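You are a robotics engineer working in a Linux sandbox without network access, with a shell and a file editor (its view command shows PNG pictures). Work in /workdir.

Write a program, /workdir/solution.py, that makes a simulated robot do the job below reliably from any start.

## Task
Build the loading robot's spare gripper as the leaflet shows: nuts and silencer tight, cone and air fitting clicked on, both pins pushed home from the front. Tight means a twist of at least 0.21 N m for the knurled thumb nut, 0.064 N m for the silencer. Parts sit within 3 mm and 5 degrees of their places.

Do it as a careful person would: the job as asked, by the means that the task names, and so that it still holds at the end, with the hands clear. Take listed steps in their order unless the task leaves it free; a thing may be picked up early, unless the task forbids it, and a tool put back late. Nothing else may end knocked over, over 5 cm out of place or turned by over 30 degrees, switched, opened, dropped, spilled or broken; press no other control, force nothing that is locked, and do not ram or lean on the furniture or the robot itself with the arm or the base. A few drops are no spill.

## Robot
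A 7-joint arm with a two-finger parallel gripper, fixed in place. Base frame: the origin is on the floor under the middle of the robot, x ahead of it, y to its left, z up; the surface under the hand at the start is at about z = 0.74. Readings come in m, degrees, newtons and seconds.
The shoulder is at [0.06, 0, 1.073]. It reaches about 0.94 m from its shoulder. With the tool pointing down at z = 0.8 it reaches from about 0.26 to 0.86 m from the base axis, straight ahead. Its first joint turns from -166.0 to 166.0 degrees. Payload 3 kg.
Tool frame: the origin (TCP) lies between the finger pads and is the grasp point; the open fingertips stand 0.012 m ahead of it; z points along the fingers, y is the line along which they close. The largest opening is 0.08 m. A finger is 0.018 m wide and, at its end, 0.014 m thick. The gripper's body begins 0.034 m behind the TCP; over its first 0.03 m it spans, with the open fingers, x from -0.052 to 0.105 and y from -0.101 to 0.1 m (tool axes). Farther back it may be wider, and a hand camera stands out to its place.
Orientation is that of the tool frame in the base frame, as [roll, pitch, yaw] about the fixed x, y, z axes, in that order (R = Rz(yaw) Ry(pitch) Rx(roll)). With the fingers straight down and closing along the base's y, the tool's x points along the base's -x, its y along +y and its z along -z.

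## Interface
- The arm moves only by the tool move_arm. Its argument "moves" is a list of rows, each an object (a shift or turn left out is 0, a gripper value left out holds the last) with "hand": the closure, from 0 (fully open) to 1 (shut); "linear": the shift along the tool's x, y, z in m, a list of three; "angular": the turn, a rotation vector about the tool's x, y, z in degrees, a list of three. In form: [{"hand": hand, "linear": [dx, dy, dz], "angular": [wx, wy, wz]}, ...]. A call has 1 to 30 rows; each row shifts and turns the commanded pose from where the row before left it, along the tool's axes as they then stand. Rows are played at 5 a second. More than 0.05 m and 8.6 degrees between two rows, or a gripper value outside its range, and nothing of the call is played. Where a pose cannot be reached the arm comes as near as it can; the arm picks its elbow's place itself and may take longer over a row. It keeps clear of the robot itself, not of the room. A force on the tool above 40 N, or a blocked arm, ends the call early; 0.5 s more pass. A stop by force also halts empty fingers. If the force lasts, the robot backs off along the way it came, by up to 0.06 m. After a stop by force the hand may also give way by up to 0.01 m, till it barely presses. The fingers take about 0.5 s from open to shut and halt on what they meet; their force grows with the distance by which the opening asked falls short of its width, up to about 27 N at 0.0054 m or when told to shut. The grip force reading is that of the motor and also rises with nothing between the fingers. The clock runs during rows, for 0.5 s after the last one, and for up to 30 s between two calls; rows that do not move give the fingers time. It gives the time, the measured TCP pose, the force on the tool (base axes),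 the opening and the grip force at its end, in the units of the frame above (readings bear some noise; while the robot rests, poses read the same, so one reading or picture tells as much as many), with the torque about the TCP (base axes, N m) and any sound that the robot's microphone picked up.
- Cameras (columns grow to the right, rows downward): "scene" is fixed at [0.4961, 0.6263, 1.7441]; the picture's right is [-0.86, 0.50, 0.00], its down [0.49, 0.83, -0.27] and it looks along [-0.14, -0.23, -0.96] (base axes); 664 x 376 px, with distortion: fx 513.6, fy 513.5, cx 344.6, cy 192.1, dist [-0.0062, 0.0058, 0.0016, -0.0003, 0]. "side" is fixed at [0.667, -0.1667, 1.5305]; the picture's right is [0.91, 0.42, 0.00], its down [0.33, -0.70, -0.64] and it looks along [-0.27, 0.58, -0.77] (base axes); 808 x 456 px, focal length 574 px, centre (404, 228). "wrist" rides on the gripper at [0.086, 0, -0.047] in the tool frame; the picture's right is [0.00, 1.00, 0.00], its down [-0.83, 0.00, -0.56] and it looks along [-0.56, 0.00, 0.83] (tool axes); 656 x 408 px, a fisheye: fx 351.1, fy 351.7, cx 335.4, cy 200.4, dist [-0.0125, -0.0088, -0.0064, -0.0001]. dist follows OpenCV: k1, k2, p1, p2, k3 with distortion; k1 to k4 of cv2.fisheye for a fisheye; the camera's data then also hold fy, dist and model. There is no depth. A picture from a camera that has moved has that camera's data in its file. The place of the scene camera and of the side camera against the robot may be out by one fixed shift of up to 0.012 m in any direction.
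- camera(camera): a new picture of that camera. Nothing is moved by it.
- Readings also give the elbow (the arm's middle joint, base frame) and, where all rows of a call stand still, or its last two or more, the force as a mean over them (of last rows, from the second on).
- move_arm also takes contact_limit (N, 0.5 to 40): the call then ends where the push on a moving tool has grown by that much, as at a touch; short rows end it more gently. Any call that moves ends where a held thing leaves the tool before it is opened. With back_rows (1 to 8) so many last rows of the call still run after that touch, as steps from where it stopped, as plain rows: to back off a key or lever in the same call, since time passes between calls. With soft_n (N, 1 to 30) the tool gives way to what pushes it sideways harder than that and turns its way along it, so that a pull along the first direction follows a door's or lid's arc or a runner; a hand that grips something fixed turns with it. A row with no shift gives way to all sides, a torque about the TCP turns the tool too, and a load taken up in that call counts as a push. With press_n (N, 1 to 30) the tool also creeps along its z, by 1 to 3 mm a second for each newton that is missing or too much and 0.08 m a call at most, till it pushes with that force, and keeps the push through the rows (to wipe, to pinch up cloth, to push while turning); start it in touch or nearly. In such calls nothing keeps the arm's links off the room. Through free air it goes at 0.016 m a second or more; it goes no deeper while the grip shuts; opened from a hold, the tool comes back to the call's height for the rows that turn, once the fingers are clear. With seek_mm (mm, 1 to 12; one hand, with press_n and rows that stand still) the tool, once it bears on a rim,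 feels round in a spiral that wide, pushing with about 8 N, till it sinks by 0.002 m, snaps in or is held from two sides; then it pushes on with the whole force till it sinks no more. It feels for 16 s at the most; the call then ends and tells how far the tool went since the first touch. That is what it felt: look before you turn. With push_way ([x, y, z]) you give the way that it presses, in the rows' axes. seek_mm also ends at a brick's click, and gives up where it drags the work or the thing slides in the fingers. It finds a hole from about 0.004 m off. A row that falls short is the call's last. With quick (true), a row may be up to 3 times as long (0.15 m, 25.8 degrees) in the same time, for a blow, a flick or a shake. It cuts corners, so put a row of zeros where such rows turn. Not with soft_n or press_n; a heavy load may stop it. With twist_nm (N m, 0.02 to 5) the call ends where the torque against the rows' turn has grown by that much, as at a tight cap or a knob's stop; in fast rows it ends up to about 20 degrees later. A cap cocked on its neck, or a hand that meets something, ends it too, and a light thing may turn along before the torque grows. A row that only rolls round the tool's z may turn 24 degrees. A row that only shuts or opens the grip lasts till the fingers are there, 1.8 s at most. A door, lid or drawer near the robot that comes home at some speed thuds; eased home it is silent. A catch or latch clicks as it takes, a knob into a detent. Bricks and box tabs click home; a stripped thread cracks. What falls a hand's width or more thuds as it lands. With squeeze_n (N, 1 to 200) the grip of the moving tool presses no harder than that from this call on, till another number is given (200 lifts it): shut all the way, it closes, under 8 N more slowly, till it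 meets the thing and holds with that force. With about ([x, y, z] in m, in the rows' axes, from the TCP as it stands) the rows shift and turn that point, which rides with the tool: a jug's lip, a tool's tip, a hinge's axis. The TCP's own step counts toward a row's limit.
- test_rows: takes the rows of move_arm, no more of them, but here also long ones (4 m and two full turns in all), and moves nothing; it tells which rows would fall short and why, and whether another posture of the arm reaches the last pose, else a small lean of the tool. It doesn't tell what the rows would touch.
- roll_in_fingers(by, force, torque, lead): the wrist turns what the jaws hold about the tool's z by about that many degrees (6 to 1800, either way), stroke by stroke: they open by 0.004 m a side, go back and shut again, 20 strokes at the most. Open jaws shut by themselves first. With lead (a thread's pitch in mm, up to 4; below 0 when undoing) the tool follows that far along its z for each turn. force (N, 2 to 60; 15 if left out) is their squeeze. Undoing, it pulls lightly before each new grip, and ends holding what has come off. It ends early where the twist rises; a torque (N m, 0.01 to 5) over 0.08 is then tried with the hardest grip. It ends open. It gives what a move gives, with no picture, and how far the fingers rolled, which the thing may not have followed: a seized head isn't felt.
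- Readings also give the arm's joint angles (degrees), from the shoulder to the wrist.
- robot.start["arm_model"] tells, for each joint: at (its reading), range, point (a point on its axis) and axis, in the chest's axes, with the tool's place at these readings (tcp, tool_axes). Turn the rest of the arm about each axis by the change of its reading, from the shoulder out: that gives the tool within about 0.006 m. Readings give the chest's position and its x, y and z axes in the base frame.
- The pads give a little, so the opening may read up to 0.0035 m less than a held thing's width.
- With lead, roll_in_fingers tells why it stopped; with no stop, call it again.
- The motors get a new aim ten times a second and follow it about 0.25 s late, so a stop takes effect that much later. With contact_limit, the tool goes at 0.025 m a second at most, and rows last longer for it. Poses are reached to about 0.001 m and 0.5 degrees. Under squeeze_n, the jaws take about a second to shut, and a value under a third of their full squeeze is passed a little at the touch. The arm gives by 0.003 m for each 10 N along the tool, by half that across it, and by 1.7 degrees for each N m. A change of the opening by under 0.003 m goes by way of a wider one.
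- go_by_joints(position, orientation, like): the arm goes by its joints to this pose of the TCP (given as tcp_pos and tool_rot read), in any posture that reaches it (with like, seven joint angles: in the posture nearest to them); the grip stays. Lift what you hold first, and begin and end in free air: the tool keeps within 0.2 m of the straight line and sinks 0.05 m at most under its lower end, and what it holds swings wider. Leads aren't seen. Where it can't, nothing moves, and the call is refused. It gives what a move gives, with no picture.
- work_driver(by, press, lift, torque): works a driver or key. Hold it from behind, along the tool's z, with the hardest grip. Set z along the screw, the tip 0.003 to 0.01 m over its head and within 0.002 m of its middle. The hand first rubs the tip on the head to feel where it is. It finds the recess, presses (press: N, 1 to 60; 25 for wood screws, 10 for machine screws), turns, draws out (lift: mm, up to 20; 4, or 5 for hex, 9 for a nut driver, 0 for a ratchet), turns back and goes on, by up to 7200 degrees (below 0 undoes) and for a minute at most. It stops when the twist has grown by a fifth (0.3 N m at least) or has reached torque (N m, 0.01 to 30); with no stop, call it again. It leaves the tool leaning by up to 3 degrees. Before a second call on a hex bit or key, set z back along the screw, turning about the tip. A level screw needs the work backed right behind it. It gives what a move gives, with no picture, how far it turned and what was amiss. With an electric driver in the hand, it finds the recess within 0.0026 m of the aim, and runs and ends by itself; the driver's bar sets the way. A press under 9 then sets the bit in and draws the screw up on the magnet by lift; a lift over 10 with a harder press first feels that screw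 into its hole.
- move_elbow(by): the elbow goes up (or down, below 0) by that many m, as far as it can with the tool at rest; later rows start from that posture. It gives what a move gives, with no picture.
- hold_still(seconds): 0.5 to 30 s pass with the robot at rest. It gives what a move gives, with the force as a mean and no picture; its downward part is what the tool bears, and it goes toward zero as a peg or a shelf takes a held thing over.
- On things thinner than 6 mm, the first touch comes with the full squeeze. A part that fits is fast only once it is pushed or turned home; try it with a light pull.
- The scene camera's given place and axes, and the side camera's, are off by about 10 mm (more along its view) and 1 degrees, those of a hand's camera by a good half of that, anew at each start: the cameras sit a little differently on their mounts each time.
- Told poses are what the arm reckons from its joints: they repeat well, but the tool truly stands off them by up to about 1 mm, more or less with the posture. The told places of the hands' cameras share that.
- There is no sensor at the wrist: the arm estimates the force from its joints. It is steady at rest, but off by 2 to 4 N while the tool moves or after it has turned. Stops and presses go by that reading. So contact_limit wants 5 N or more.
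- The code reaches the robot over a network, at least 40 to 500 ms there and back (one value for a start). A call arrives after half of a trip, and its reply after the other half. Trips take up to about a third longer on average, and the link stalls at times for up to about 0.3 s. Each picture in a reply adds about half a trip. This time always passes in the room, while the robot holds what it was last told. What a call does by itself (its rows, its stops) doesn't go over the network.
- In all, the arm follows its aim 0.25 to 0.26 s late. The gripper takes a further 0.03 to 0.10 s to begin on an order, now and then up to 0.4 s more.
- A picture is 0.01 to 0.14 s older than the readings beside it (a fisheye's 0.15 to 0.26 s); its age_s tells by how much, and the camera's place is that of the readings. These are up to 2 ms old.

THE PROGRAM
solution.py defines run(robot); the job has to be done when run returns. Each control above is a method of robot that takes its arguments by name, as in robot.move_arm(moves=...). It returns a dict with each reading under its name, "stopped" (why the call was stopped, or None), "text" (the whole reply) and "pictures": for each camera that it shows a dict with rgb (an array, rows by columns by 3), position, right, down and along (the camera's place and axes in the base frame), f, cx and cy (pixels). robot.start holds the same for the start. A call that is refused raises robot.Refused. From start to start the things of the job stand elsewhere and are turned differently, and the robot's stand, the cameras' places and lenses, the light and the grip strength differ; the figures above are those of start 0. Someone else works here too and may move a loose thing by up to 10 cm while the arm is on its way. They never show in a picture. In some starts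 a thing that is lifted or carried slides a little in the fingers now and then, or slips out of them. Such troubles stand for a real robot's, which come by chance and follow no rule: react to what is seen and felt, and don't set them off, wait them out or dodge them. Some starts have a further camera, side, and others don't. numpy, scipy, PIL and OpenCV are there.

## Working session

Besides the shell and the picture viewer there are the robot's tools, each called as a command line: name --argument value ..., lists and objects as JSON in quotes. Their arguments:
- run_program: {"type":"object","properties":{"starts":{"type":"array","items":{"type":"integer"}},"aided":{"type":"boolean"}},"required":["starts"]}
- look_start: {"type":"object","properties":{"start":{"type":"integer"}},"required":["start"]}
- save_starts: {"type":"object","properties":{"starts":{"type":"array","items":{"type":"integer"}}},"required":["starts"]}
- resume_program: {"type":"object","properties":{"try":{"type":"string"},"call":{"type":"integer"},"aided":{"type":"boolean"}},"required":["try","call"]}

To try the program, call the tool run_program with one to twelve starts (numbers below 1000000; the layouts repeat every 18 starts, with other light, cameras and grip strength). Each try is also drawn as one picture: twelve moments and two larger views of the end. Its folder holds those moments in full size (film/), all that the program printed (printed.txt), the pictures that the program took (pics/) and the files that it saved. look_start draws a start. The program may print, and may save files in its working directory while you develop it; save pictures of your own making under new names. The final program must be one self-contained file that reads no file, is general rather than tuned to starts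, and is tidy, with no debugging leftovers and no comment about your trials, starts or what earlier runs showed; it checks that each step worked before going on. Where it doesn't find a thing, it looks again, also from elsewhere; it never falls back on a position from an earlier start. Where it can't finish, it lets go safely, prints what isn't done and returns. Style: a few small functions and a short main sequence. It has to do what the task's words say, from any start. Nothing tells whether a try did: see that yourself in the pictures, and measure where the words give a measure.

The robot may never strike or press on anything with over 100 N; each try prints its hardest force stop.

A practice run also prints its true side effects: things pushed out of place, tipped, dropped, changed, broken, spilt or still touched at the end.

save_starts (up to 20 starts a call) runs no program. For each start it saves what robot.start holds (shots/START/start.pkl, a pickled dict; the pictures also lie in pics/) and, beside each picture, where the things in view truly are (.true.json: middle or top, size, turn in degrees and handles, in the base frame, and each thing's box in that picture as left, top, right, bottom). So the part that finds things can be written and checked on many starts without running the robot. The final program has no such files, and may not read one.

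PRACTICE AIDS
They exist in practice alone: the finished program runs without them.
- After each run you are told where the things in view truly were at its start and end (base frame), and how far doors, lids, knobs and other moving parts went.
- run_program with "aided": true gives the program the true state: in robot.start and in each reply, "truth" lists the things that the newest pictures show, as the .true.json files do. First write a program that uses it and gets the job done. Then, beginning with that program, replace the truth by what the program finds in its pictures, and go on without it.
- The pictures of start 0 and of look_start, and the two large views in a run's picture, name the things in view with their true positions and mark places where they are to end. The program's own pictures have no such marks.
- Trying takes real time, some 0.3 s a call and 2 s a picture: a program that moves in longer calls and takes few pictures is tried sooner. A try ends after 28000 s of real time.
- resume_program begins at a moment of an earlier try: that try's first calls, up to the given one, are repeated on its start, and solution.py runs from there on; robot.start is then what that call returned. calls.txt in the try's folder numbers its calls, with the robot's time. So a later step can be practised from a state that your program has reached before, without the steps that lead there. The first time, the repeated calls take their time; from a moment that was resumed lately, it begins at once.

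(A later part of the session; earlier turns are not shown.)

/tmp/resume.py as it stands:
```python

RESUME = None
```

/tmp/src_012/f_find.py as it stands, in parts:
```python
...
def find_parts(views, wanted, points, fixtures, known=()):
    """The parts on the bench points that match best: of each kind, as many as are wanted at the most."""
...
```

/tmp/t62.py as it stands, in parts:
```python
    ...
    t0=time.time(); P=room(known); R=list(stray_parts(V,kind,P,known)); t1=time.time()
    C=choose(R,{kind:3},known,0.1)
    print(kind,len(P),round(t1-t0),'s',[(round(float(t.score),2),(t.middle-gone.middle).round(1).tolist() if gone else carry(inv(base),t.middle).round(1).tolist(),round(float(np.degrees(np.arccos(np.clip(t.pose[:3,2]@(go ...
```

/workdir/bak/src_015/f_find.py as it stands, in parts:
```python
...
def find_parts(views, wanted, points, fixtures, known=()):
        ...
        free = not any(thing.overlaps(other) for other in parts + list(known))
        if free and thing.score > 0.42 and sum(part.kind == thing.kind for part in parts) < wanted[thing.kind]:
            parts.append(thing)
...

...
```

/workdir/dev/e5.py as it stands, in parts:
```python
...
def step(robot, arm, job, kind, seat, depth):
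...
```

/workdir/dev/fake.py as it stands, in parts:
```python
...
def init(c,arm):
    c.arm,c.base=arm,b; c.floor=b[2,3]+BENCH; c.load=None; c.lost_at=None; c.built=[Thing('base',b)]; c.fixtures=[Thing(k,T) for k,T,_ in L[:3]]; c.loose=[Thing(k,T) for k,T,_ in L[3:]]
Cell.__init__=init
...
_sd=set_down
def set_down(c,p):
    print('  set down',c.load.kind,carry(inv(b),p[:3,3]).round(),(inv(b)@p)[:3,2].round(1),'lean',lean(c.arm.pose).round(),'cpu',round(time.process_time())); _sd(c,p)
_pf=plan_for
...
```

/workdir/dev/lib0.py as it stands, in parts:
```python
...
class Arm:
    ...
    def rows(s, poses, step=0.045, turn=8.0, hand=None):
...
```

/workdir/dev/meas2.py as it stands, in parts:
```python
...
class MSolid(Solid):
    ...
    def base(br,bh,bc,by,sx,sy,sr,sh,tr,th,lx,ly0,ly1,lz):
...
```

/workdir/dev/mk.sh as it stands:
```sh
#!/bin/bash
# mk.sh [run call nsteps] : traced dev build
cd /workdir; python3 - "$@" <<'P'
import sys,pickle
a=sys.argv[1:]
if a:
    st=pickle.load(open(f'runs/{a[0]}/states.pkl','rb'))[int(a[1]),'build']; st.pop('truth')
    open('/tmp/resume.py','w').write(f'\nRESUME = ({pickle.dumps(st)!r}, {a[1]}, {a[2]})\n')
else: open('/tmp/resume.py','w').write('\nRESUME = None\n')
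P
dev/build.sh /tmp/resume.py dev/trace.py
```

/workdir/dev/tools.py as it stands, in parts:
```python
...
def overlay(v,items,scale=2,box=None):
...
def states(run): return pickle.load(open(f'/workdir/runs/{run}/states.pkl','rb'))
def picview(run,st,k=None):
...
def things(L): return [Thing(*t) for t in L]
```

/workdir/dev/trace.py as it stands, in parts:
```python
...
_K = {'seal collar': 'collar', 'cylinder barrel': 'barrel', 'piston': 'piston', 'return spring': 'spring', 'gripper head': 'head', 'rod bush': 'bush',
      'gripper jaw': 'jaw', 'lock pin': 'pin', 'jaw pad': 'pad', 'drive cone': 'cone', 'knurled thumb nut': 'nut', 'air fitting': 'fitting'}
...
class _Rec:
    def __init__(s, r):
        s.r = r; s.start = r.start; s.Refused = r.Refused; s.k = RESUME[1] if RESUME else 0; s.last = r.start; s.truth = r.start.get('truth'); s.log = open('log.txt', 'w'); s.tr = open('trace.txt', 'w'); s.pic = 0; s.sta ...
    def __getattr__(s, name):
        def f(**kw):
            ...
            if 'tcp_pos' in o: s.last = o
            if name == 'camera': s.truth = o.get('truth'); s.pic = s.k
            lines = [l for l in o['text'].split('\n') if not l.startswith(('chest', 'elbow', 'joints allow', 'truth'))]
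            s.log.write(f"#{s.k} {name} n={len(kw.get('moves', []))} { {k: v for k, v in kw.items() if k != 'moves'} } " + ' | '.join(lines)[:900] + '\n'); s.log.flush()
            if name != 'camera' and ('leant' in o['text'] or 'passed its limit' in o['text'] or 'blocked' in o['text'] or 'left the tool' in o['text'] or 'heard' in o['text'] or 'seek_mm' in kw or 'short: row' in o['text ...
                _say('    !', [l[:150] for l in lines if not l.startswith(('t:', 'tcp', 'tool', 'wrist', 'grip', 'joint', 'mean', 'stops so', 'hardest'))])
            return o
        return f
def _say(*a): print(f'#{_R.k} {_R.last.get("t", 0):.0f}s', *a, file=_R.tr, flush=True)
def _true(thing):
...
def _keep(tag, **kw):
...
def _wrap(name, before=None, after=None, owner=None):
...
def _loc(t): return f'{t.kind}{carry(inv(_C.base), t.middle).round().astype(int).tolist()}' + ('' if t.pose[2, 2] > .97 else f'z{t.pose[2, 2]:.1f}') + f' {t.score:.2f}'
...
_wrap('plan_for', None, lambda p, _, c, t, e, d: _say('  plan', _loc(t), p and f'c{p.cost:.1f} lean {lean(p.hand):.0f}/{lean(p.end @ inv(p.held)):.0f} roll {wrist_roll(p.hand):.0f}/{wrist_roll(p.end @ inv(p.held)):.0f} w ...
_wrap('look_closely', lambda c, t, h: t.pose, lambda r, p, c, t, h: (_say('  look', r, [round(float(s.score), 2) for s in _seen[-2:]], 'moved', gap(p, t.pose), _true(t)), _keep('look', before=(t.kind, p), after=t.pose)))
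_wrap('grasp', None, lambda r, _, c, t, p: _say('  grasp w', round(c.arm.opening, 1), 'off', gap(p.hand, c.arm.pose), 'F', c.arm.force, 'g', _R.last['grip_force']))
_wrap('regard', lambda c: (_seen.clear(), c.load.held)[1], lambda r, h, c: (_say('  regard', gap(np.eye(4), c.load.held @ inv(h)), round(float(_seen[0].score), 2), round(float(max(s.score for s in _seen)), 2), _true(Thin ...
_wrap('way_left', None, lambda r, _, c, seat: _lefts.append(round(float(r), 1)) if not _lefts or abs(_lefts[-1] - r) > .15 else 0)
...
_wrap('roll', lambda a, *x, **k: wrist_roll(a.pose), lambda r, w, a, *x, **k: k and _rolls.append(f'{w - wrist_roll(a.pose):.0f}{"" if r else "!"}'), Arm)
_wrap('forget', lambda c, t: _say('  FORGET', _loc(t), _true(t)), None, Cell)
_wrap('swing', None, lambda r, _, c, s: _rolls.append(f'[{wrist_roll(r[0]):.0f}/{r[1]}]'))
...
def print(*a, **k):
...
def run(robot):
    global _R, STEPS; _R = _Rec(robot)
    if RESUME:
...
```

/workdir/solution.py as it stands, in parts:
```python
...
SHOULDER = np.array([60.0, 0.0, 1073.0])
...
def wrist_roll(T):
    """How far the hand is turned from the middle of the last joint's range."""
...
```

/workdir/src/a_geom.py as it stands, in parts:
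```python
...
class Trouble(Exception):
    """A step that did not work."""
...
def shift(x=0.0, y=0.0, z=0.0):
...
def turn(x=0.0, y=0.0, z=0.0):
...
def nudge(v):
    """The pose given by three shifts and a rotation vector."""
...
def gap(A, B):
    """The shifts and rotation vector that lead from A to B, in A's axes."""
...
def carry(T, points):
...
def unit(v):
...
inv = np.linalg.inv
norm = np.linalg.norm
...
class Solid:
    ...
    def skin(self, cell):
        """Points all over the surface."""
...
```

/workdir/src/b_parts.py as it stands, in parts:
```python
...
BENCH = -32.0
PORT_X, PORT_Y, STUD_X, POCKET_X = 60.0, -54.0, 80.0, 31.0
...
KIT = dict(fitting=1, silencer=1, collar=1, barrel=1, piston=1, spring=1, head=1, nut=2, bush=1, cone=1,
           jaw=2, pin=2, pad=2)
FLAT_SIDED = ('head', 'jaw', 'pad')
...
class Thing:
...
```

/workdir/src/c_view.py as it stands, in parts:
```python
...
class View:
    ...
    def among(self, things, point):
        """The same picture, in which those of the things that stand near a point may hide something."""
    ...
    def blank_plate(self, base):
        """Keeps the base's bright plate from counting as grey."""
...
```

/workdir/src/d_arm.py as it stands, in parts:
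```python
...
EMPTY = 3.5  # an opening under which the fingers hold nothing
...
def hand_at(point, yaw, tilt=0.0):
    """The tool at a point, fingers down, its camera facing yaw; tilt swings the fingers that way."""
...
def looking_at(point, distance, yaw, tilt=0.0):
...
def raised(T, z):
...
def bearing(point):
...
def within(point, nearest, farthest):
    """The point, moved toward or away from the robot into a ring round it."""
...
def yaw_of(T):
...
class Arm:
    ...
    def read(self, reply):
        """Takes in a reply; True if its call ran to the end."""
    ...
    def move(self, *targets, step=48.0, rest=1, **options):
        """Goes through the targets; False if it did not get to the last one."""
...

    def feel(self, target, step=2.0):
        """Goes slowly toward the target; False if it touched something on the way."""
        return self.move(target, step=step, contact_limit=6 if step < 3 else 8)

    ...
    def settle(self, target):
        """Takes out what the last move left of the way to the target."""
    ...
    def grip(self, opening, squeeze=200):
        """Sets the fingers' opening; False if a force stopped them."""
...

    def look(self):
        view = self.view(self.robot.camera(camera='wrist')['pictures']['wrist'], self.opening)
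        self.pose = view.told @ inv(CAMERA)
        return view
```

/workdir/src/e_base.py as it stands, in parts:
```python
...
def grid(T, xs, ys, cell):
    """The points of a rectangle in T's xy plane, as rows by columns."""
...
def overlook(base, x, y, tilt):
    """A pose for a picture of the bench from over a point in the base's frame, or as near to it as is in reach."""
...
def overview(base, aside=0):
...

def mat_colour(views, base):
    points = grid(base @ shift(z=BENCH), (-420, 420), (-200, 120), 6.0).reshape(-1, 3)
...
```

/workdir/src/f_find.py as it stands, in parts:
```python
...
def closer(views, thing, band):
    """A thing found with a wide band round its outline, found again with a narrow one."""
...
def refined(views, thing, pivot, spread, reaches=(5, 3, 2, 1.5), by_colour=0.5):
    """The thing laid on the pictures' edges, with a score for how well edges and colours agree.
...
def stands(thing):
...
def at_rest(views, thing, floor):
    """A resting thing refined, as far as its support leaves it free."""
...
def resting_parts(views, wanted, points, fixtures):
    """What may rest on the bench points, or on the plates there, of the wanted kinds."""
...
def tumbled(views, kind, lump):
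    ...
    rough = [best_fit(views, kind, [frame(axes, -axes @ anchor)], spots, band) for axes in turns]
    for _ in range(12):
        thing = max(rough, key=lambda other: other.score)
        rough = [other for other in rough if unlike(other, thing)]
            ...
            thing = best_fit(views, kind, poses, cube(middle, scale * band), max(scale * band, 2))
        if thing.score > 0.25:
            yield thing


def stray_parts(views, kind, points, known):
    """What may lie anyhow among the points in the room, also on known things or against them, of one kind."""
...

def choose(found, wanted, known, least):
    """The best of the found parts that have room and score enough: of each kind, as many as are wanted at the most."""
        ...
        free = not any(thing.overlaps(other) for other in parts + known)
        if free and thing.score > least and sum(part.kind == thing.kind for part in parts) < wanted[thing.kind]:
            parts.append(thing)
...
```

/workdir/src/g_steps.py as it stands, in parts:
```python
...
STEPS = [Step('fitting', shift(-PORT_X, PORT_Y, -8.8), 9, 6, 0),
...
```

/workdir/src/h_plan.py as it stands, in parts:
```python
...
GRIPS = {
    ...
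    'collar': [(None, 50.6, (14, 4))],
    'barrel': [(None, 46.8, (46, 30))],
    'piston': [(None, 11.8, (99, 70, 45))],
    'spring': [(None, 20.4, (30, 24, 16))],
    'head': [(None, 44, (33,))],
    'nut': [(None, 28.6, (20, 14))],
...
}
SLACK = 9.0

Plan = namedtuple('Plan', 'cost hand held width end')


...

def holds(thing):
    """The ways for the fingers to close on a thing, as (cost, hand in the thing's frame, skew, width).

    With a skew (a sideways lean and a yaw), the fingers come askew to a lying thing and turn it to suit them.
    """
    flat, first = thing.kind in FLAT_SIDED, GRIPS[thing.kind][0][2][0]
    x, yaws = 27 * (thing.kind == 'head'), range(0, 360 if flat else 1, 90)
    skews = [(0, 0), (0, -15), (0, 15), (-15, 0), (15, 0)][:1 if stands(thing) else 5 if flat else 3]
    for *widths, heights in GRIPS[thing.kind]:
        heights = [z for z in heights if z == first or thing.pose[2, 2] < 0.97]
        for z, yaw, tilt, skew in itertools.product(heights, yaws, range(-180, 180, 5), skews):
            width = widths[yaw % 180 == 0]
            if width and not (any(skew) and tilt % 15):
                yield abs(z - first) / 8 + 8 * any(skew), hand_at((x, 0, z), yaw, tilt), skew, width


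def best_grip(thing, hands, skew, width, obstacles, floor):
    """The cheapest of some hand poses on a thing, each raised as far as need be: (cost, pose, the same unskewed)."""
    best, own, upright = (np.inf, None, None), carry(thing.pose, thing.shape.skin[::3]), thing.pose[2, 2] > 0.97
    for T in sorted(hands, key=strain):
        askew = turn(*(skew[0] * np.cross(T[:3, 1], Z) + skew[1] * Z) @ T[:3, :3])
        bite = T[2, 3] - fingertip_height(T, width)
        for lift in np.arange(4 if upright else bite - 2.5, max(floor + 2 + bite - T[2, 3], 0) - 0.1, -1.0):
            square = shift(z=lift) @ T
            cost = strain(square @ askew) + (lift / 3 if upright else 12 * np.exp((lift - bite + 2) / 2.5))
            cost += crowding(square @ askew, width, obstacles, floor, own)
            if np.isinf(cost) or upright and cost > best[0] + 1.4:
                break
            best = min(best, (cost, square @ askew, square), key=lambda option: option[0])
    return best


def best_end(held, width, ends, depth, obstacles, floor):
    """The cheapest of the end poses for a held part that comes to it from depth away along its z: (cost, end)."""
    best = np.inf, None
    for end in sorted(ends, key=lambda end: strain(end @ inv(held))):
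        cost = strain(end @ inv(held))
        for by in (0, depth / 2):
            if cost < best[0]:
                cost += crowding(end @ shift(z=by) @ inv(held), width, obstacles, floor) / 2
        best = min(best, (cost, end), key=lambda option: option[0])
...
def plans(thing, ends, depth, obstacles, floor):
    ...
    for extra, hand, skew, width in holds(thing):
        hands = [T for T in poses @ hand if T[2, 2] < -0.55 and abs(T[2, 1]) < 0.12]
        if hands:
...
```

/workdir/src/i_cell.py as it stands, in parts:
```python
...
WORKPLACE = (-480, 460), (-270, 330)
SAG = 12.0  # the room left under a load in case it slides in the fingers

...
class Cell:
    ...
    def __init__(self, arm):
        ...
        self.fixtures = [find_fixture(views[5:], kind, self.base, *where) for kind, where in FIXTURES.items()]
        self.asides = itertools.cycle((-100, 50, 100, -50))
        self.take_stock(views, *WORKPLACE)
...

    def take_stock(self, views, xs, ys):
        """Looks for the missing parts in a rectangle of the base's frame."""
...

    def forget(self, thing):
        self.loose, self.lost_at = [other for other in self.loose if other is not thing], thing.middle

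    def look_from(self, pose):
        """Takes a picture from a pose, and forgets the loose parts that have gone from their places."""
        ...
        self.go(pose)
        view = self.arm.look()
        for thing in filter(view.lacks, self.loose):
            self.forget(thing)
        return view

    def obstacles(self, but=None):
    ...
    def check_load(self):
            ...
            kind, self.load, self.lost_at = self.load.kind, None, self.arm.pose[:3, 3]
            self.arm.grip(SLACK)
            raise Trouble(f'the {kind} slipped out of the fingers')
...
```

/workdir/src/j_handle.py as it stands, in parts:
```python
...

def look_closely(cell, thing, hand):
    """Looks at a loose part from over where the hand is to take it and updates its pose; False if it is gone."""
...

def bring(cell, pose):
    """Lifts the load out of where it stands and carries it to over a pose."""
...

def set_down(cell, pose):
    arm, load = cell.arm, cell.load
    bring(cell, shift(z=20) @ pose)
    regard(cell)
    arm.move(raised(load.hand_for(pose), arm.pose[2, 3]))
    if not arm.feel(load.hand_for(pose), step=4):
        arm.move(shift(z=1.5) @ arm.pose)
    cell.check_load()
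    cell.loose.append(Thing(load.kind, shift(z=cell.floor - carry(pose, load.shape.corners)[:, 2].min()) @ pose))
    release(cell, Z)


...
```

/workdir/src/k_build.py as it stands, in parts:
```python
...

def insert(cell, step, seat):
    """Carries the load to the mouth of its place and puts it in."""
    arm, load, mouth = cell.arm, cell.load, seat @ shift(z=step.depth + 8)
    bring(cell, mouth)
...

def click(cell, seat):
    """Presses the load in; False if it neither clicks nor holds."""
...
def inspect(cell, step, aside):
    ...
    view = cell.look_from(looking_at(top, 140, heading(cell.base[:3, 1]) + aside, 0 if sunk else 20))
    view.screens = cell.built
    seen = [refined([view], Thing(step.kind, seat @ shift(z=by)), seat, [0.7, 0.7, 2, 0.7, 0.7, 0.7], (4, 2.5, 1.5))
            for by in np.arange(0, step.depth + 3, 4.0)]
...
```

```bash
cd /workdir; export OMP_NUM_THREADS=1; python3 - <<'E'
def sub(f,a,b,n=1):
    s=open(f).read(); assert s.count(a)>=1,(f,a); open(f,'w').write(s.replace(a,b,n))
sub('src/f_find.py','''        if thing.score > 0.25:
            yield thing
''','''        if thing.score > 0.25:
            yield from (thing, Thing(kind, thing.pose @ shift(*anchor) @ turn(x=180) @ shift(*-anchor)))
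''')
sub('src/f_find.py','for _ in range(12):\n        thing = max(rough','for _ in range(10):\n        thing = max(rough')
# the bench
s=open('src/i_cell.py').read(); a=s.index('    def take_stock('); b=s.index('    def forget(')
s=s[:a]+'''    def take_stock(self, views, xs, ys, least=0.42, strays=()):
        """Looks for the missing parts in a rectangle of the base's frame, and takes note of the likely ones."""
        points = grid(self.base @ shift(z=BENCH), xs, ys, 3.0)
        found = resting_parts(views, self.missing(), points, self.built[:1] + self.fixtures)
        self.loose += choose([*found, *strays], self.missing(), self.built + self.loose, least)

    def room(self):
        """Points all through the room in which a part may have come to rest."""
        spots = grid(self.base @ shift(z=BENCH), *WORKPLACE, 3.5).reshape(-1, 3)
        top = np.maximum(relief(self.obstacles(but=self.fixtures[-1]))(spots) - self.floor, 0) + 45
        return np.vstack([spots[top > z] + z * Z for z in np.arange(2, 250, 3.5)])

    def search(self, kind):
        """Looks round where a part was last lost; while one of a kind is missing, all over the bench and the base."""
        views = []
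        if self.lost_at is not None:
            (x, y, _), self.lost_at = carry(inv(self.base), self.lost_at), None
            for dx, dy in ((-90, 20), (0, -130), (90, 20)):
                views.append(self.look_from(overlook(self.base, x + dx, min(y + dy, 30), -12)))
            self.take_stock(views, (x - 150, x + 150), (y - 150, y + 150), CLEARLY)
        if self.missing()[kind]:
            views += [self.look_from(pose) for pose in overview(self.base, next(self.asides))]
            self.take_stock(views, *WORKPLACE, CLEARLY)
        if self.missing()[kind]:
            views += [self.look_from(pose) for pose in all_round(self.base, next(self.asides) / 5)]
            strays = stray_parts(views, kind, self.room(), self.fixtures + self.built + self.loose)
            self.take_stock(views, *WORKPLACE, strays=strays)

'''+s[b:]
s=s.replace("SAG = 12.0","CLEARLY = 0.66  # a score at which there is no doubt how a part lies\nSAG = 12.0")
s=s.replace("self.asides = itertools.cycle((-100, 50, 100, -50))","self.asides = itertools.cycle((-100, 50, 100, -50, 0))")
s=s.replace("""        view = self.arm.look()
        for thing in filter(view.lacks, self.loose):
            self.forget(thing)
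        return view
""","""        view = self.look()
        for thing in filter(view.lacks, self.loose):
            self.forget(thing)
        return view
""").replace("""    def look_from(self, pose):""","""    def look(self):
        view = self.arm.look()
        view.blank_plate(self.base)
        return view

    def look_from(self, pose):""").replace("self.arm.grip(SLACK)","self.arm.grip(EMPTY + 1)")
open('src/i_cell.py','w').write(s)
sub('src/e_base.py','''def mat_colour(''','''def all_round(base, aside):
    """Poses for pictures of what is built so far, from all sides."""
    middle, ways = carry(base, [0, -10, 50]), ((-75, 5), (-30, 10), (0, -28), (35, 10), (95, 5), (165, -5))
    return [looking_at(middle, 250, bearing(middle) + yaw + aside, tilt) for yaw, tilt in ways]


def mat_colour(''')
# grips
sub('src/h_plan.py',"'piston': [(None, 11.8, (99, 70, 45))],","'piston': [(None, 11.8, (99, 55, 42, 29))],")
sub('src/h_plan.py',"'head': [(None, 44, (33,))],","'head': [(25.1, 44, (33, 26))],")
s=open('src/h_plan.py').read(); a=s.index('def holds('); b=s.index('def best_end(')
s=s[:a]+'''def holds(thing):
    """The ways for the fingers to close on a thing, as (cost, hand in the thing's frame, skew, width).

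    With a skew (a sideways lean and a yaw), the fingers come askew to a thing and turn it to suit them.
    """
    shape, flat, first = thing.shape, thing.kind in FLAT_SIDED, GRIPS[thing.kind][0][2][0]
    skews = [(0, 0), (0, -15), (0, 15), (-15, 0), (15, 0)][:5 if flat else 1 if stands(thing) else 3]
    for *widths, heights in GRIPS[thing.kind]:
        balanced = [z for z in heights if abs(z - shape.mass[2]) * shape.volume < LEVERAGE or thing.kind == 'head']
        heights = [z for z in heights if z == first] if thing.pose[2, 2] > 0.97 else balanced
        for z, yaw, tilt, skew in itertools.product(heights, range(0, 360 if flat else 1, 90), TILTS, skews):
            width, x = widths[yaw % 180 == 0], (POCKET_X if yaw % 180 else 27) * (thing.kind == 'head')
            if width and (stands(thing) or not (any(skew) and tilt % 15)):
                awkward = (25 if stands(thing) else 8) * any(skew) + 12 * (x == POCKET_X)
                yield abs(z - first) / 8 + awkward, hand_at((x, 0, z), yaw, tilt), skew, width


def way_out(T):
    """The most upward direction in which the fingers at T slide off what is between them."""
    return unit(Z - T[2, 1] * T[:3, 1])


def best_grip(thing, hands, skew, width, obstacles, floor):
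    """The cheapest of some hand poses on a thing, each raised as far as need be: (cost, pose, the same unskewed)."""
    best, own, upright = (np.inf, None, None), carry(thing.pose, thing.shape.skin[::3]), thing.pose[2, 2] > 0.97
    for T in sorted(hands, key=strain):
        askew = turn(*(skew[0] * np.cross(T[:3, 1], Z) + skew[1] * Z) @ T[:3, :3])
        up, bite = way_out(T), (carry(T, FINGER.corners * [1, 0, 1]) - T[:3, 3]) @ -way_out(T)
        least, bite = (floor + 2 - fingertip_height(T, width)) / up[2], bite.max()
        for lift in np.arange(4 if upright else bite - 2.5, max(least, 0) - 0.1, -1.0):
            square = shift(*lift * up) @ T
            cost = strain(square @ askew) + (lift / 3 if upright else 12 * np.exp((lift - bite + 2) / 2.5))
            cost += crowding(square @ askew, width, obstacles, floor, own)
            if np.isinf(cost) or upright and cost > best[0] + 1.4:
                break
            best = min(best, (cost, square @ askew, square), key=lambda option: option[0])
    return best


'''+s[b:]
s=s.replace("SLACK = 9.0\n","SLACK = 9.0\nTILTS = range(-180, 180, 5)\nLEVERAGE = 7.5e5  # the volume times lever arm up to which a lying part does not swing in the fingers\n")
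s=s.replace("hands = [T for T in poses @ hand if T[2, 2] < -0.55 and abs(T[2, 1]) < 0.12]","hands = [T for T in poses @ hand if T[2, 2] < -0.55 and (abs(T[2, 1]) < 0.12 or thing.kind in FLAT_SIDED)]")
open('src/h_plan.py','w').write(s)
sub('src/d_arm.py','''    def feel(self, target, step=2.0):
        """Goes slowly toward the target; False if it touched something on the way."""
        return self.move(target, step=step,''','''    def feel(self, *targets, step=2.0):
        """Goes slowly through the targets; False if it touched something on the way."""
        return self.move(*targets, step=step,''')
# handling
s=open('src/j_handle.py').read(); a=s.index('def look_closely('); b=s.index('def bring(')
s=s[:a]+'''def look_closely(cell, thing, hand, least):
    """Looks at a loose part from over where the hand is to take it and updates its pose; False if it seems gone."""
    view = cell.look_from(hand_at(within(hand[:3, 3], 310, 765) + 55 * Z, yaw_of(hand)))
    view = view.among(cell.loose + cell.built, thing.middle)
    fits = [at_rest([view], guess, cell.floor) for guess in (thing, closer([view], thing, 6))]
    seen = max(fits, key=lambda fitted: fitted.score)
    thing.pose, moved = seen.pose, norm(seen.middle - thing.middle)
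    return seen.score > (least if moved < 2.5 else max(least, 0.55))


def locate(cell, step):
    """The loose part that is easiest to take for a step, freshly looked at. In doubt, it is searched for anew."""
    for _ in range(4):
        older = list(cell.loose)
        cell.search(step.kind)
        options = [(likely_plan(cell, thing, step, thing), thing) for thing in cell.loose if thing.kind == step.kind]
        if options:
            plan, thing = min(options, key=lambda option: option[0].cost)
            if not look_closely(cell, thing, plan.hand, 0.6 if thing in older else 0.35):
                cell.forget(thing)
            if cell.lost_at is None:
                return thing
    raise Trouble(f'the {step.kind} is not to be found')


def approach(cell, thing, plan):
    """Brings the open fingers down round a part."""
    arm, over = cell.arm, shift(*25 * way_out(thing.pose @ inv(plan.held))) @ plan.hand
    if abs(gap(arm.pose, over)[3:]).max() > 3 or norm((arm.pose - over)[:2, 3]) > 6:
        cell.go(over)
    arm.grip(plan.width + SLACK)
    arm.move(raised(over, arm.pose[2, 3]))
    if arm.feel(over, plan.hand, step=5):
        arm.settle(plan.hand)
    elif arm.pose[2, 3] - plan.hand[2, 3] < 4:
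        arm.move(shift(z=2) @ arm.pose)
    else:
        raise Trouble(f'the fingers met something over the {thing.kind}')


def grasp(cell, thing, plan):
    """Closes the fingers on a part. If that fails, the part is no longer taken to be where it was."""
    arm = cell.arm
    try:
        approach(cell, thing, plan)
    finally:
        cell.forget(thing)
    for _ in range(2):
        off = gap(arm.pose, plan.hand) * [1, 0, 1, 0, 1, 0]
        if arm.grip(0) and arm.move(arm.pose) and -4 < arm.opening - plan.width < 1.8:
            cell.load, cell.lost_at = Load(thing.kind, nudge(off) @ plan.held, plan.width), None
            return
        arm.grip(plan.width + SLACK)
        arm.move(shift(z=1.5) @ arm.pose)
    raise Trouble(f'the fingers did not close on the {thing.kind}')


def slid(view, hand, load):
    """Fits of a load that may have slid or tipped a little in the fingers."""
    axis = (hand @ load.held)[:3, 2]
    slides = [by * axis for by in (0, -5, 5, -10, 10, -15, -20)] + [-by * Z for by in (5, 10) if axis[2] < 0.9]
    for slide, pitch in itertools.product(slides, (0, -8, 8)):
        guess = Thing(load.kind, shift(*slide) @ hand @ turn(y=pitch) @ load.held)
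        seen = refined([view], guess, hand, [1.5, 0.2, 2, 0.3, 4, 0.3], by_colour=0.25)
        yield Thing(load.kind, seen.pose, seen.score - 0.004 * (norm(slide) + abs(pitch)) - 0.04 * slide.any())


def swung(view, hand, load):
    """Fits of a load that may have swung far round between the fingers."""
    for pitch, x, z in itertools.product(range(-90, 91, 10), (-4, 0, 4), (-4, 0, 4, 9)):
        guess = Thing(load.kind, hand @ shift(x, 0, z) @ turn(y=pitch) @ load.held)
        seen = refined([view], guess, hand, [2, 0.5, 2, 2, 5, 2], by_colour=0.25)
        yield Thing(load.kind, seen.pose, seen.score - 0.12)


def regard(cell):
    """Looks how the load sits in the fingers now; False if it cannot be made out."""
    view, hand, load = cell.look(), cell.arm.pose, cell.load
    best = max(slid(view, hand, load), key=lambda thing: thing.score)
    if best.score < 0.6:
        best = max(best, *swung(view, hand, load), key=lambda thing: thing.score)
    if best.score > 0.33:
        load.held = inv(hand) @ best.pose
    return best.score > 0.25


def askew(cell, pose):
    """Whether the load has swung well out of the turn of a pose."""
    return norm(gap(cell.arm.pose @ cell.load.held, pose)[3:]) > 12


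'''+s[b:]
s=s.replace('''def set_down(cell, pose):
    arm, load = cell.arm, cell.load
    bring(cell, shift(z=20) @ pose)
    regard(cell)
''','''def set_down(cell, pose):
    """Puts the load on the bench in a pose, or as it hangs if it has swung, to be searched for there."""
    arm, load = cell.arm, cell.load
    bring(cell, shift(z=20) @ pose)
    regard(cell)
    if askew(cell, pose):
        pose = moved_to(Thing(load.kind, arm.pose @ load.held), np.r_[pose[:2, 3], cell.floor + 1], 0)
''').replace('''    cell.loose.append(Thing(load.kind, shift(z=cell.floor - carry(pose, load.shape.corners)[:, 2].min()) @ pose))
    release(cell, Z)
''','''    cell.lost_at = pose[:3, 3]
    release(cell, Z)
''')
open('src/j_handle.py','w').write(s)
s=open('src/k_build.py').read(); a=s.index('def insert('); b=s.index('def click(')
s=s[:a]+'''def aim(cell, step, seat):
    """Looks at the load over its seat and, if it has swung, leans the hand to suit. Returns the seat, maybe turned."""
    load, ends = cell.load, alike(step.kind, cell.base @ step.seat @ shift(z=step.short))
    for _ in range(3):
        if not regard(cell):
            break
        if not askew(cell, seat):
            return seat
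        end = best_end(load.held, load.width, ends, step.depth - step.short, cell.obstacles(), cell.floor)[1]
        if end is None:
            break
        seat = end @ shift(z=-step.short)
        cell.go(load.hand_for(seat @ shift(z=step.depth + 8)))
    raise Trouble(f'the {step.kind} has swung too far in the fingers')


def insert(cell, step, seat):
    """Carries the load to the mouth of its place and puts it in. Returns the seat, as it is turned."""
    arm, load, out = cell.arm, cell.load, shift(z=step.depth + 8)
    bring(cell, seat @ out)
    for _ in range(3):
        seat = aim(cell, step, seat)
        hand = load.hand_for(seat @ out)
        arm.move(raised(hand, arm.pose[2, 3]), hand, step=15)
        arm.settle(hand)
        if push_home(cell, step, seat):
            return seat
        arm.move(shift(*seat[:3, 2] * (step.depth + 8 - way_left(cell, seat))) @ arm.pose, step=8)
    raise Trouble(f'the {step.kind} does not go into its place')


'''+s[b:]
s=s.replace("""    insert(cell, step, seat)
    return seat
""","""    return insert(cell, step, seat)
""").replace("""    view.screens = cell.built
""","""    view = view.among(cell.built, top)
""")
open('src/k_build.py','w').write(s)
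E
grep -n "askew" src/*.py | cut -c1-140; grep -n "find_parts\|take_stock" /tmp/t14.py dev/*.py | head; sed -n 1,30p /tmp/t14.py
```

```text
src/h_plan.py:107:    With a skew (a sideways lean and a yaw), the fingers come askew to a thing and turn it to suit them.
src/h_plan.py:130:        askew = turn(*(skew[0] * np.cross(T[:3, 1], Z) + skew[1] * Z) @ T[:3, :3])
src/h_plan.py:135:            cost = strain(square @ askew) + (lift / 3 if upright else 12 * np.exp((lift - bite + 2) / 2.5))
src/h_plan.py:136:            cost += crowding(square @ askew, width, obstacles, floor, own)
src/h_plan.py:139:            best = min(best, (cost, square @ askew, square), key=lambda option: option[0])
src/j_handle.py:20:    askew = turn(*np.cross(thing.pose[2, :3], Z) * 7 * (thing.kind == 'silencer'))
src/j_handle.py:21:    return [end @ askew for end in alike(step.kind, cell.base @ step.seat @ shift(z=step.short))]
src/j_handle.py:153:def askew(cell, pose):
src/j_handle.py:179:    if askew(cell, pose):
src/k_build.py:29:        if not askew(cell, seat):
/tmp/t14.py:7:    parts=find_parts(V,{k:9 for k in KIT},P,[B]+F,[B]); allp=parts; parts=[p for k in KIT for p in [q for q in allp if q.kind==k][:KIT[k]]]; print('  false',[(p.kind,carry(inv(b),p.middle).round().tolist(),round(float(p.score),2)) for p in allp if p not in parts])
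dev/trace.py:47:_wrap('take_stock', lambda c, *a: len(c.loose), lambda r, n, c, *a: _say('  stock', [_loc(t) for t in c.loose[n:] if n or t.pose[2, 2] < .97 or t.score < .55], 'missing', dict(c.missing())), Cell)
exec(open('dev/tools.py').read())
for s in map(int,sys.argv[1:]):
    b,m,V=survey(s); t0=time.time(); floor=b[2,3]+BENCH
    F=[find_fixture(V[5:],k,b,xs,ys) for k,xs,ys in (('stand',(180,350),(0,150)),('rack',(140,300),(-200,-50)),('leaflet',(-200,200),(80,340)))]
    B=Thing('base',b)
    P=grid(b@shift(z=BENCH),(-480,460),(-270,330),3.0)
    parts=find_parts(V,{k:9 for k in KIT},P,[B]+F,[B]); allp=parts; parts=[p for k in KIT for p in [q for q in allp if q.kind==k][:KIT[k]]]; print('  false',[(p.kind,carry(inv(b),p.middle).round().tolist(),round(float(p.score),2)) for p in allp if p not in parts])
    pickle.dump((b,[(t.kind,t.pose,t.score) for t in F+parts]),open(f'/tmp/found{s}.pkl','wb'))
    TT=true_things(s,b); out=[]; errs=[]
    for k,T,t in TT:
        c=np.array(t['centre'])*1000; L=[p for p in parts if p.kind==k]
        p=min(L,key=lambda p:norm(p.middle-c)) if L else None
        if p is None or norm(p.middle-c)>3 or p.score<0.6 or 0: out.append((k,carry(inv(b),c).round().tolist(),t['tilt'],p and ((p.middle-c).round(1).tolist(),round(float(p.score),2),round(float(p.pose[2,2]),2))))
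        elif p: errs.append(norm(p.middle-c))
    sil=[(carry(inv(b),p.middle).round(1).tolist(),round(float(p.pose[2,2]),2),round(float(p.score),2)) for p in parts if p.kind=='silencer']
    print(s,len(parts),'t',round(time.time()-t0),'maxerr',round(max(errs),1),out,flush=True)
```

```bash
cd /workdir; export OMP_NUM_THREADS=1; python3 - <<'E'
def sub(f,a,b,n=1):
    s=open(f).read(); assert s.count(a)>=1,(f,a); open(f,'w').write(s.replace(a,b,n))
sub('src/j_handle.py','def askew(cell','def has_swung(cell'); sub('src/j_handle.py','if askew(cell','if has_swung(cell'); sub('src/k_build.py','not askew(cell','not has_swung(cell')
sub('src/j_handle.py','''    """Brings the open fingers down round a part."""''','''    """Brings the open fingers down round a part, which from then on is no longer sure to be where it was."""''')
sub('src/j_handle.py','''        cell.go(over)
''','''        cell.go(over)
    cell.forget(thing)
''')
sub('src/j_handle.py','''    """Closes the fingers on a part. If that fails, the part is no longer taken to be where it was."""
    arm = cell.arm
    try:
        approach(cell, thing, plan)
    finally:
        cell.forget(thing)
''','''    arm = cell.arm
    approach(cell, thing, plan)
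''')
sub('src/i_cell.py','''    def take_stock(self, views, xs, ys, least=0.42, strays=()):
        """Looks for the missing parts in a rectangle of the base's frame, and takes note of the likely ones."""''','''    def take_stock(self, views, xs, ys, strict=None, strays=()):
        """Looks for the missing parts in a rectangle of the base's frame; of the strict kind, only clear ones count."""''')
sub('src/i_cell.py','''        self.loose += choose([*found, *strays], self.missing(), self.built + self.loose, least)
''','''        parts = choose([*found, *strays], self.missing(), self.built + self.loose)
        self.loose += [part for part in parts if part.kind != strict or part.score > 0.66]
''')
sub('src/i_cell.py',', CLEARLY)',', strict=kind)',2)
sub('src/i_cell.py',"CLEARLY = 0.66  # a score at which there is no doubt how a part lies\n","")
sub('src/f_find.py','def choose(found, wanted, known, least):','def choose(found, wanted, known):'); sub('src/f_find.py','thing.score > least and','thing.score > 0.42 and')
sub('/tmp/t14.py','find_parts(V,{k:9 for k in KIT},P,[B]+F,[B])','choose(list(resting_parts(V,KIT,P,[B]+F)),{k:9 for k in KIT},[B])')
sub('/tmp/t62.py',"C=choose(R,{kind:3},known,0.1)","C=sorted(R,key=lambda t:-t.score)[:3]")
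t='dev/trace.py'
sub(t,"_wrap('take_stock', lambda c, *a: len(c.loose), lambda r, n, c, *a: _say('  stock', [_loc(t) for t in c.loose[n:] if n or t.pose[2, 2] < .97 or t.score < .55], 'missing', dict(c.missing())), Cell)",
"""_wrap('take_stock', lambda c, *a, **k: len(c.loose), lambda r, n, c, v, *a, **k: _say('  stock', len(v), [_loc(t) + ' ' + _true(t) for t in c.loose[n:] if k or t.pose[2, 2] < .97 or t.score < .55], 'missing', dict(c.missing()), _where(c.missing())), Cell)
_wrap('look', None, lambda v, _, a: setattr(v, 'k', _R.k), Arm)
def _where(kinds): return [(_K[n], carry(inv(_C.base), np.array(t['centre']) * 1000).round().astype(int).tolist(), t.get('tilt')) for (n, i), t in _R.seen.items() if _K.get(n) in kinds]
def _strays(v, kind, *a):
    _C.thorough = getattr(_C, 'thorough', 0) + 1
    if _C.thorough > 3 and DROP: raise _GiveUp()
    _keep('stray', views=[(w.k, w.opening) for w in v], kind=kind, seen=dict(_R.seen)); t0 = _tm.process_time()
    L = sorted(_stray(v, kind, *a), key=lambda t: -t.score); _say('  strays', round(_tm.process_time() - t0), 's', [_loc(t) for t in L[:3]]); return L
_stray, stray_parts = stray_parts, _strays
class _GiveUp(Exception): pass
_go, _build = Cell.go, build
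def _dropping_go(c, target):
    if c.load and c.drop:
        c.drop = False; arm = c.arm
        def play(rows, **o):
            del arm.play; rows = [dict(r) for r in rows][:30]; k = int(_rng.integers(int(.3 * len(rows)), len(rows)))
            rows[k]['hand'] = 1 - (c.load.width + 7) / 80; arm.play(rows[:k + 3]); arm.grip(0); _say('  DROP row', k, 'of', len(rows), carry(inv(c.base), arm.pose[:3, 3]).round()); return False
        arm.play = play
    _go(c, target)
def _dropping_build(c, step):
    c.drop, c.thorough = _rng.random() < DROP * (.6 if step.kind in ('fitting', 'silencer', 'collar', 'barrel') else 1), 0
    try: _build(c, step)
    except (Trouble, _GiveUp) as e:
        _say('  FAILED', step.kind, e)
        if not DROP or step.kind in ('collar', 'barrel', 'piston', 'head', 'jaw'): raise Trouble('gave up')
        c.built.append(Thing(step.kind, c.base @ step.seat))
Cell.go, build = _dropping_go, _dropping_build""")
sub(t,"_wrap('look_closely', lambda c, t, h: t.pose, lambda r, p, c, t, h:","_wrap('look_closely', lambda c, t, h, l: t.pose, lambda r, p, c, t, h, l:")
sub(t,"_wrap('forget', lambda c, t: _say('  FORGET', _loc(t), _true(t)), None, Cell)","_wrap('forget', lambda c, t: _tb.extract_stack()[-3].name != 'approach' and _say('  FORGET', _loc(t), _true(t)), None, Cell)")
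sub(t,"s.pic = 0; s.states = {}","s.pic = 0; s.states = {}; s.seen = {}")
sub(t,"if name == 'camera': s.truth = o.get('truth'); s.pic = s.k","""if name == 'camera':
                s.truth = o.get('truth'); s.pic = s.k
                for n in {t['name'] for t in s.truth or []}:
                    s.seen = {q: t for q, t in s.seen.items() if q[0] != n or len([1 for t in s.truth if t['name'] == n]) < KIT.get(_K.get(n), 1)}
                    for t in s.truth:
                        if t['name'] == n: s.seen[n, tuple(np.round(t['centre'], 2))] = t""")
sub(t,"global _R, STEPS; _R = _Rec(robot)","global _R, STEPS, _rng; _R = _Rec(robot); _rng = np.random.default_rng(int(robot.start['pictures']['wrist']['rgb'].sum()))")
sub(t,"(_say('  regard', gap(","(_say('  regard', r, len(_seen), gap(")
s=open('dev/mk.sh').read().replace("dev/build.sh /tmp","echo \"DROP = ${DROP:-0}\" >> /tmp/resume.py\ndev/build.sh /tmp"); open('dev/mk.sh','w').write(s)
sub('dev/fake.py',"c.lost_at=None;","c.lost_at=None; c.asides=itertools.cycle((0,));")
sub('dev/fake.py',"_sd(c,p)","k=c.load; _sd(c,p); c.lost_at=None; c.loose.append(Thing(k.kind,shift(z=c.floor-carry(p,k.shape.corners)[:,2].min())@p))")
E
cat > /tmp/t64.py <<'E'
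exec(open('/workdir/dev/tools.py').read())
# regard on recorded pictures
class C: pass
for run,k in [('015_start125',271),('015_start123',468),('015_start123',497),('015_start123',521),('015_start123',542),('014_start42',48),('015_start123',67),('015_start123',830)]:
    st=states(run)[k,'regard']; v=picview(run,st,k); v.blank_plate(st['base']); c=C(); c.arm=C(); c.arm.pose=st['pose']; c.look=lambda:v; c.load=Load(st['load'][0],st['before'],st['load'][2])
    t0=time.time(); a=max(t.score for t in slid(v,st['pose'],c.load)); b=max(t.score for t in swung(v,st['pose'],c.load)); ok=regard(c)
    print(run,k,ok,round(a,2),round(b,2),gap(np.eye(4),c.load.held@inv(st['before'])),round(time.time()-t0))
    ims=globals().setdefault('ims',[]); ims.append(overlay(v,[(c.load.shape,st['pose']@c.load.held)],1)[148:,180:490])
cv2.imwrite('/tmp/a.png',np.vstack([np.hstack(ims[:4]),np.hstack(ims[4:])]))
E
python3 /tmp/t64.py & (for s in 0 3 12; do python3 dev/fake.py $s | tail -8; done); wait
```

```text
015_start125 271 True 0.17 0.45 [ 0.39  0.39  6.04 -0.57 29.55  1.3 ] 3
015_start123 468 True 0.44 0.7 [-6.58 -0.1  -1.39 -0.23 54.08 -0.03] 2
015_start123 497 True 0.31 0.31 [ 0. -0.  0.  0. -0.  0.] 2
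015_start123 521 True 0.28 0.26 [ 0. -0.  0.  0. -0.  0.] 2
015_start123 542 True 0.4 0.4 [  1.13  -0.04  -0.72   0.   -10.75   0.  ] 2
014_start42 48 True 0.29 0.3 [ 0.  0. -0.  0. -0. -0.] 3
015_start123 67 True 0.55 0.75 [ 0.55 -0.05  0.94  1.69 -7.28 -1.74] 3
015_start123 830 True 0.64 0.57 [ 0.01 -0.04  0.37  0.01 -9.06  0.  ] 2
  plan jaw c12.1 lean 2/2 at [-10.  -0.  60.]
  set down jaw [357. -92. -24.] [ 0.1  1.  -0. ] lean 2.0 cpu 17
  plan jaw c24.1 lean 32/60 at [-13.  -0.  60.]
  plan pin c17.5 lean 9/33 at [-4. -7. 71.]
  plan pin c17.1 lean 12/44 at [-4. -7. 71.]
The gripper is built.
0 calls 501 t 941 cpu 48
  plan silencer c22.8 lean 48/38 at [-3. -9. 23.]
  plan pin c17.1 lean 1/43 at [-4. -7. 71.]
The gripper is built.
3 calls 491 t 932 cpu 40
  plan jaw c30.6 lean 34/60 at [-0. -7. 73.]
The gripper is built.
12 calls 491 t 942 cpu 38
```

View /tmp/a.png

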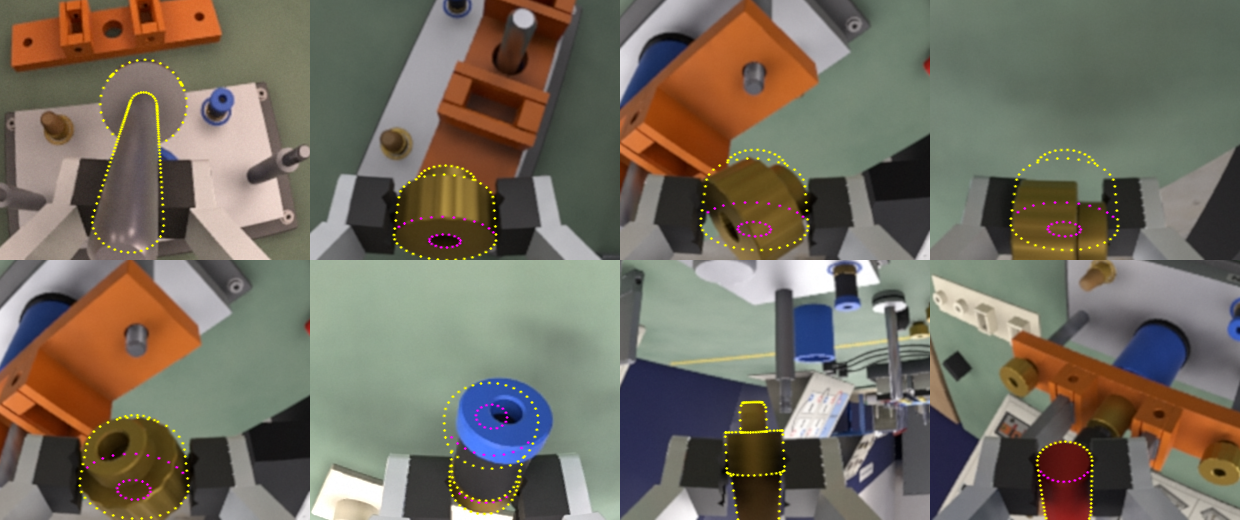

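```bash
cd /workdir; export OMP_NUM_THREADS=1; python3 - <<'E'
def sub(f,a,b,n=1):
    s=open(f).read(); assert s.count(a)>=1,(f,a); open(f,'w').write(s.replace(a,b,n))
sub('src/j_handle.py','return best.score > 0.25','return best.score > 0.42')
sub('src/h_plan.py',""" < LEVERAGE or thing.kind == 'head']
        heights = [z for z in heights if z == first] if thing.pose[2, 2] > 0.97 else balanced
""",""" < LEVERAGE] or heights
        heights = [z for z in heights if z == first] if thing.pose[2, 2] > 0.97 else balanced
""")
E
cat > /tmp/t65.py <<'E'
exec(open('/workdir/dev/tools.py').read())
st=states('015_start124')[842,'look']; c=Cell.__new__(Cell); c.base=st['base']; c.floor=c.base[2,3]+BENCH
c.built,c.loose,c.fixtures=[things(st[n]) for n in ('built','loose','fixtures')]; t0=time.time()
p=likely_plan(c,c.loose[0],STEPS[-1],c.loose[0]); print(p.cost,p.width,lean(p.hand),wrist_roll(p.hand),norm(forearm_at(p.hand)[:3,3]-SHOULDER),time.time()-t0)
for s in range(18):
    b=pickle.load(open(f'/tmp/found{s}.pkl','rb'))[0]
    print(s,round(norm((b[:3,3]-SHOULDER)[:2])),[[round(min(strain(T),99)) for T in all_round(b,a)] for a in (-20,20)]) if s%3==0 else 0
E
python3 /tmp/t14.py 0 3 7 12 & python3 /tmp/t65.py; wait; DROP=0.55 dev/mk.sh; tail -3 solution.py; awk 'length>120' src/*.py | head
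```

```text
37.03362903053837 40.8 24.81504126024889 54.78018977898654 687.0686491031141 4.212588787078857
0 523 [[99, 3, 4, 3, 3, 4], [3, 3, 4, 3, 4, 5]]
3 472 [[99, 3, 4, 3, 3, 4], [3, 3, 4, 3, 4, 5]]
6 585 [[99, 3, 4, 3, 3, 4], [3, 3, 4, 3, 4, 5]]
9 528 [[99, 3, 4, 3, 3, 4], [3, 3, 4, 3, 4, 5]]
12 537 [[99, 3, 4, 3, 3, 4], [3, 3, 4, 3, 4, 5]]
15 527 [[99, 3, 4, 3, 3, 4], [3, 3, 4, 3, 4, 5]]
  false []
0 17 t 35 maxerr 1.2 []
  false []
3 17 t 37 maxerr 2.2 []
  false [('nut', [-422.0, -78.0, -19.0], 0.43)]
7 17 t 41 maxerr 1.6 []
  false []
12 17 t 42 maxerr 1.5 [('jaw', [85.0, 78.0, -15.0], 90, ([0.7, -0.1, -0.6], 0.53, -0.01))]
        Cell.__init__ = init; STEPS = STEPS[len(st['built']) - 1:][:RESUME[2]]
    try: _run(_R)
    except Exception: _tb.print_exc(); _say(_tb.format_exc())
```

```bash
cd /workdir; sed -i 's/((-75, 5), (-30, 10), (0, -28), (35, 10), (95, 5), (165, -5))/((-60, 5), (-15, 12), (0, -28), (40, 10), (95, 5), (160, -5))/' src/e_base.py; DROP=0.55 dev/mk.sh; python3 -m py_compile solution.py
```

```text
(no output)
```

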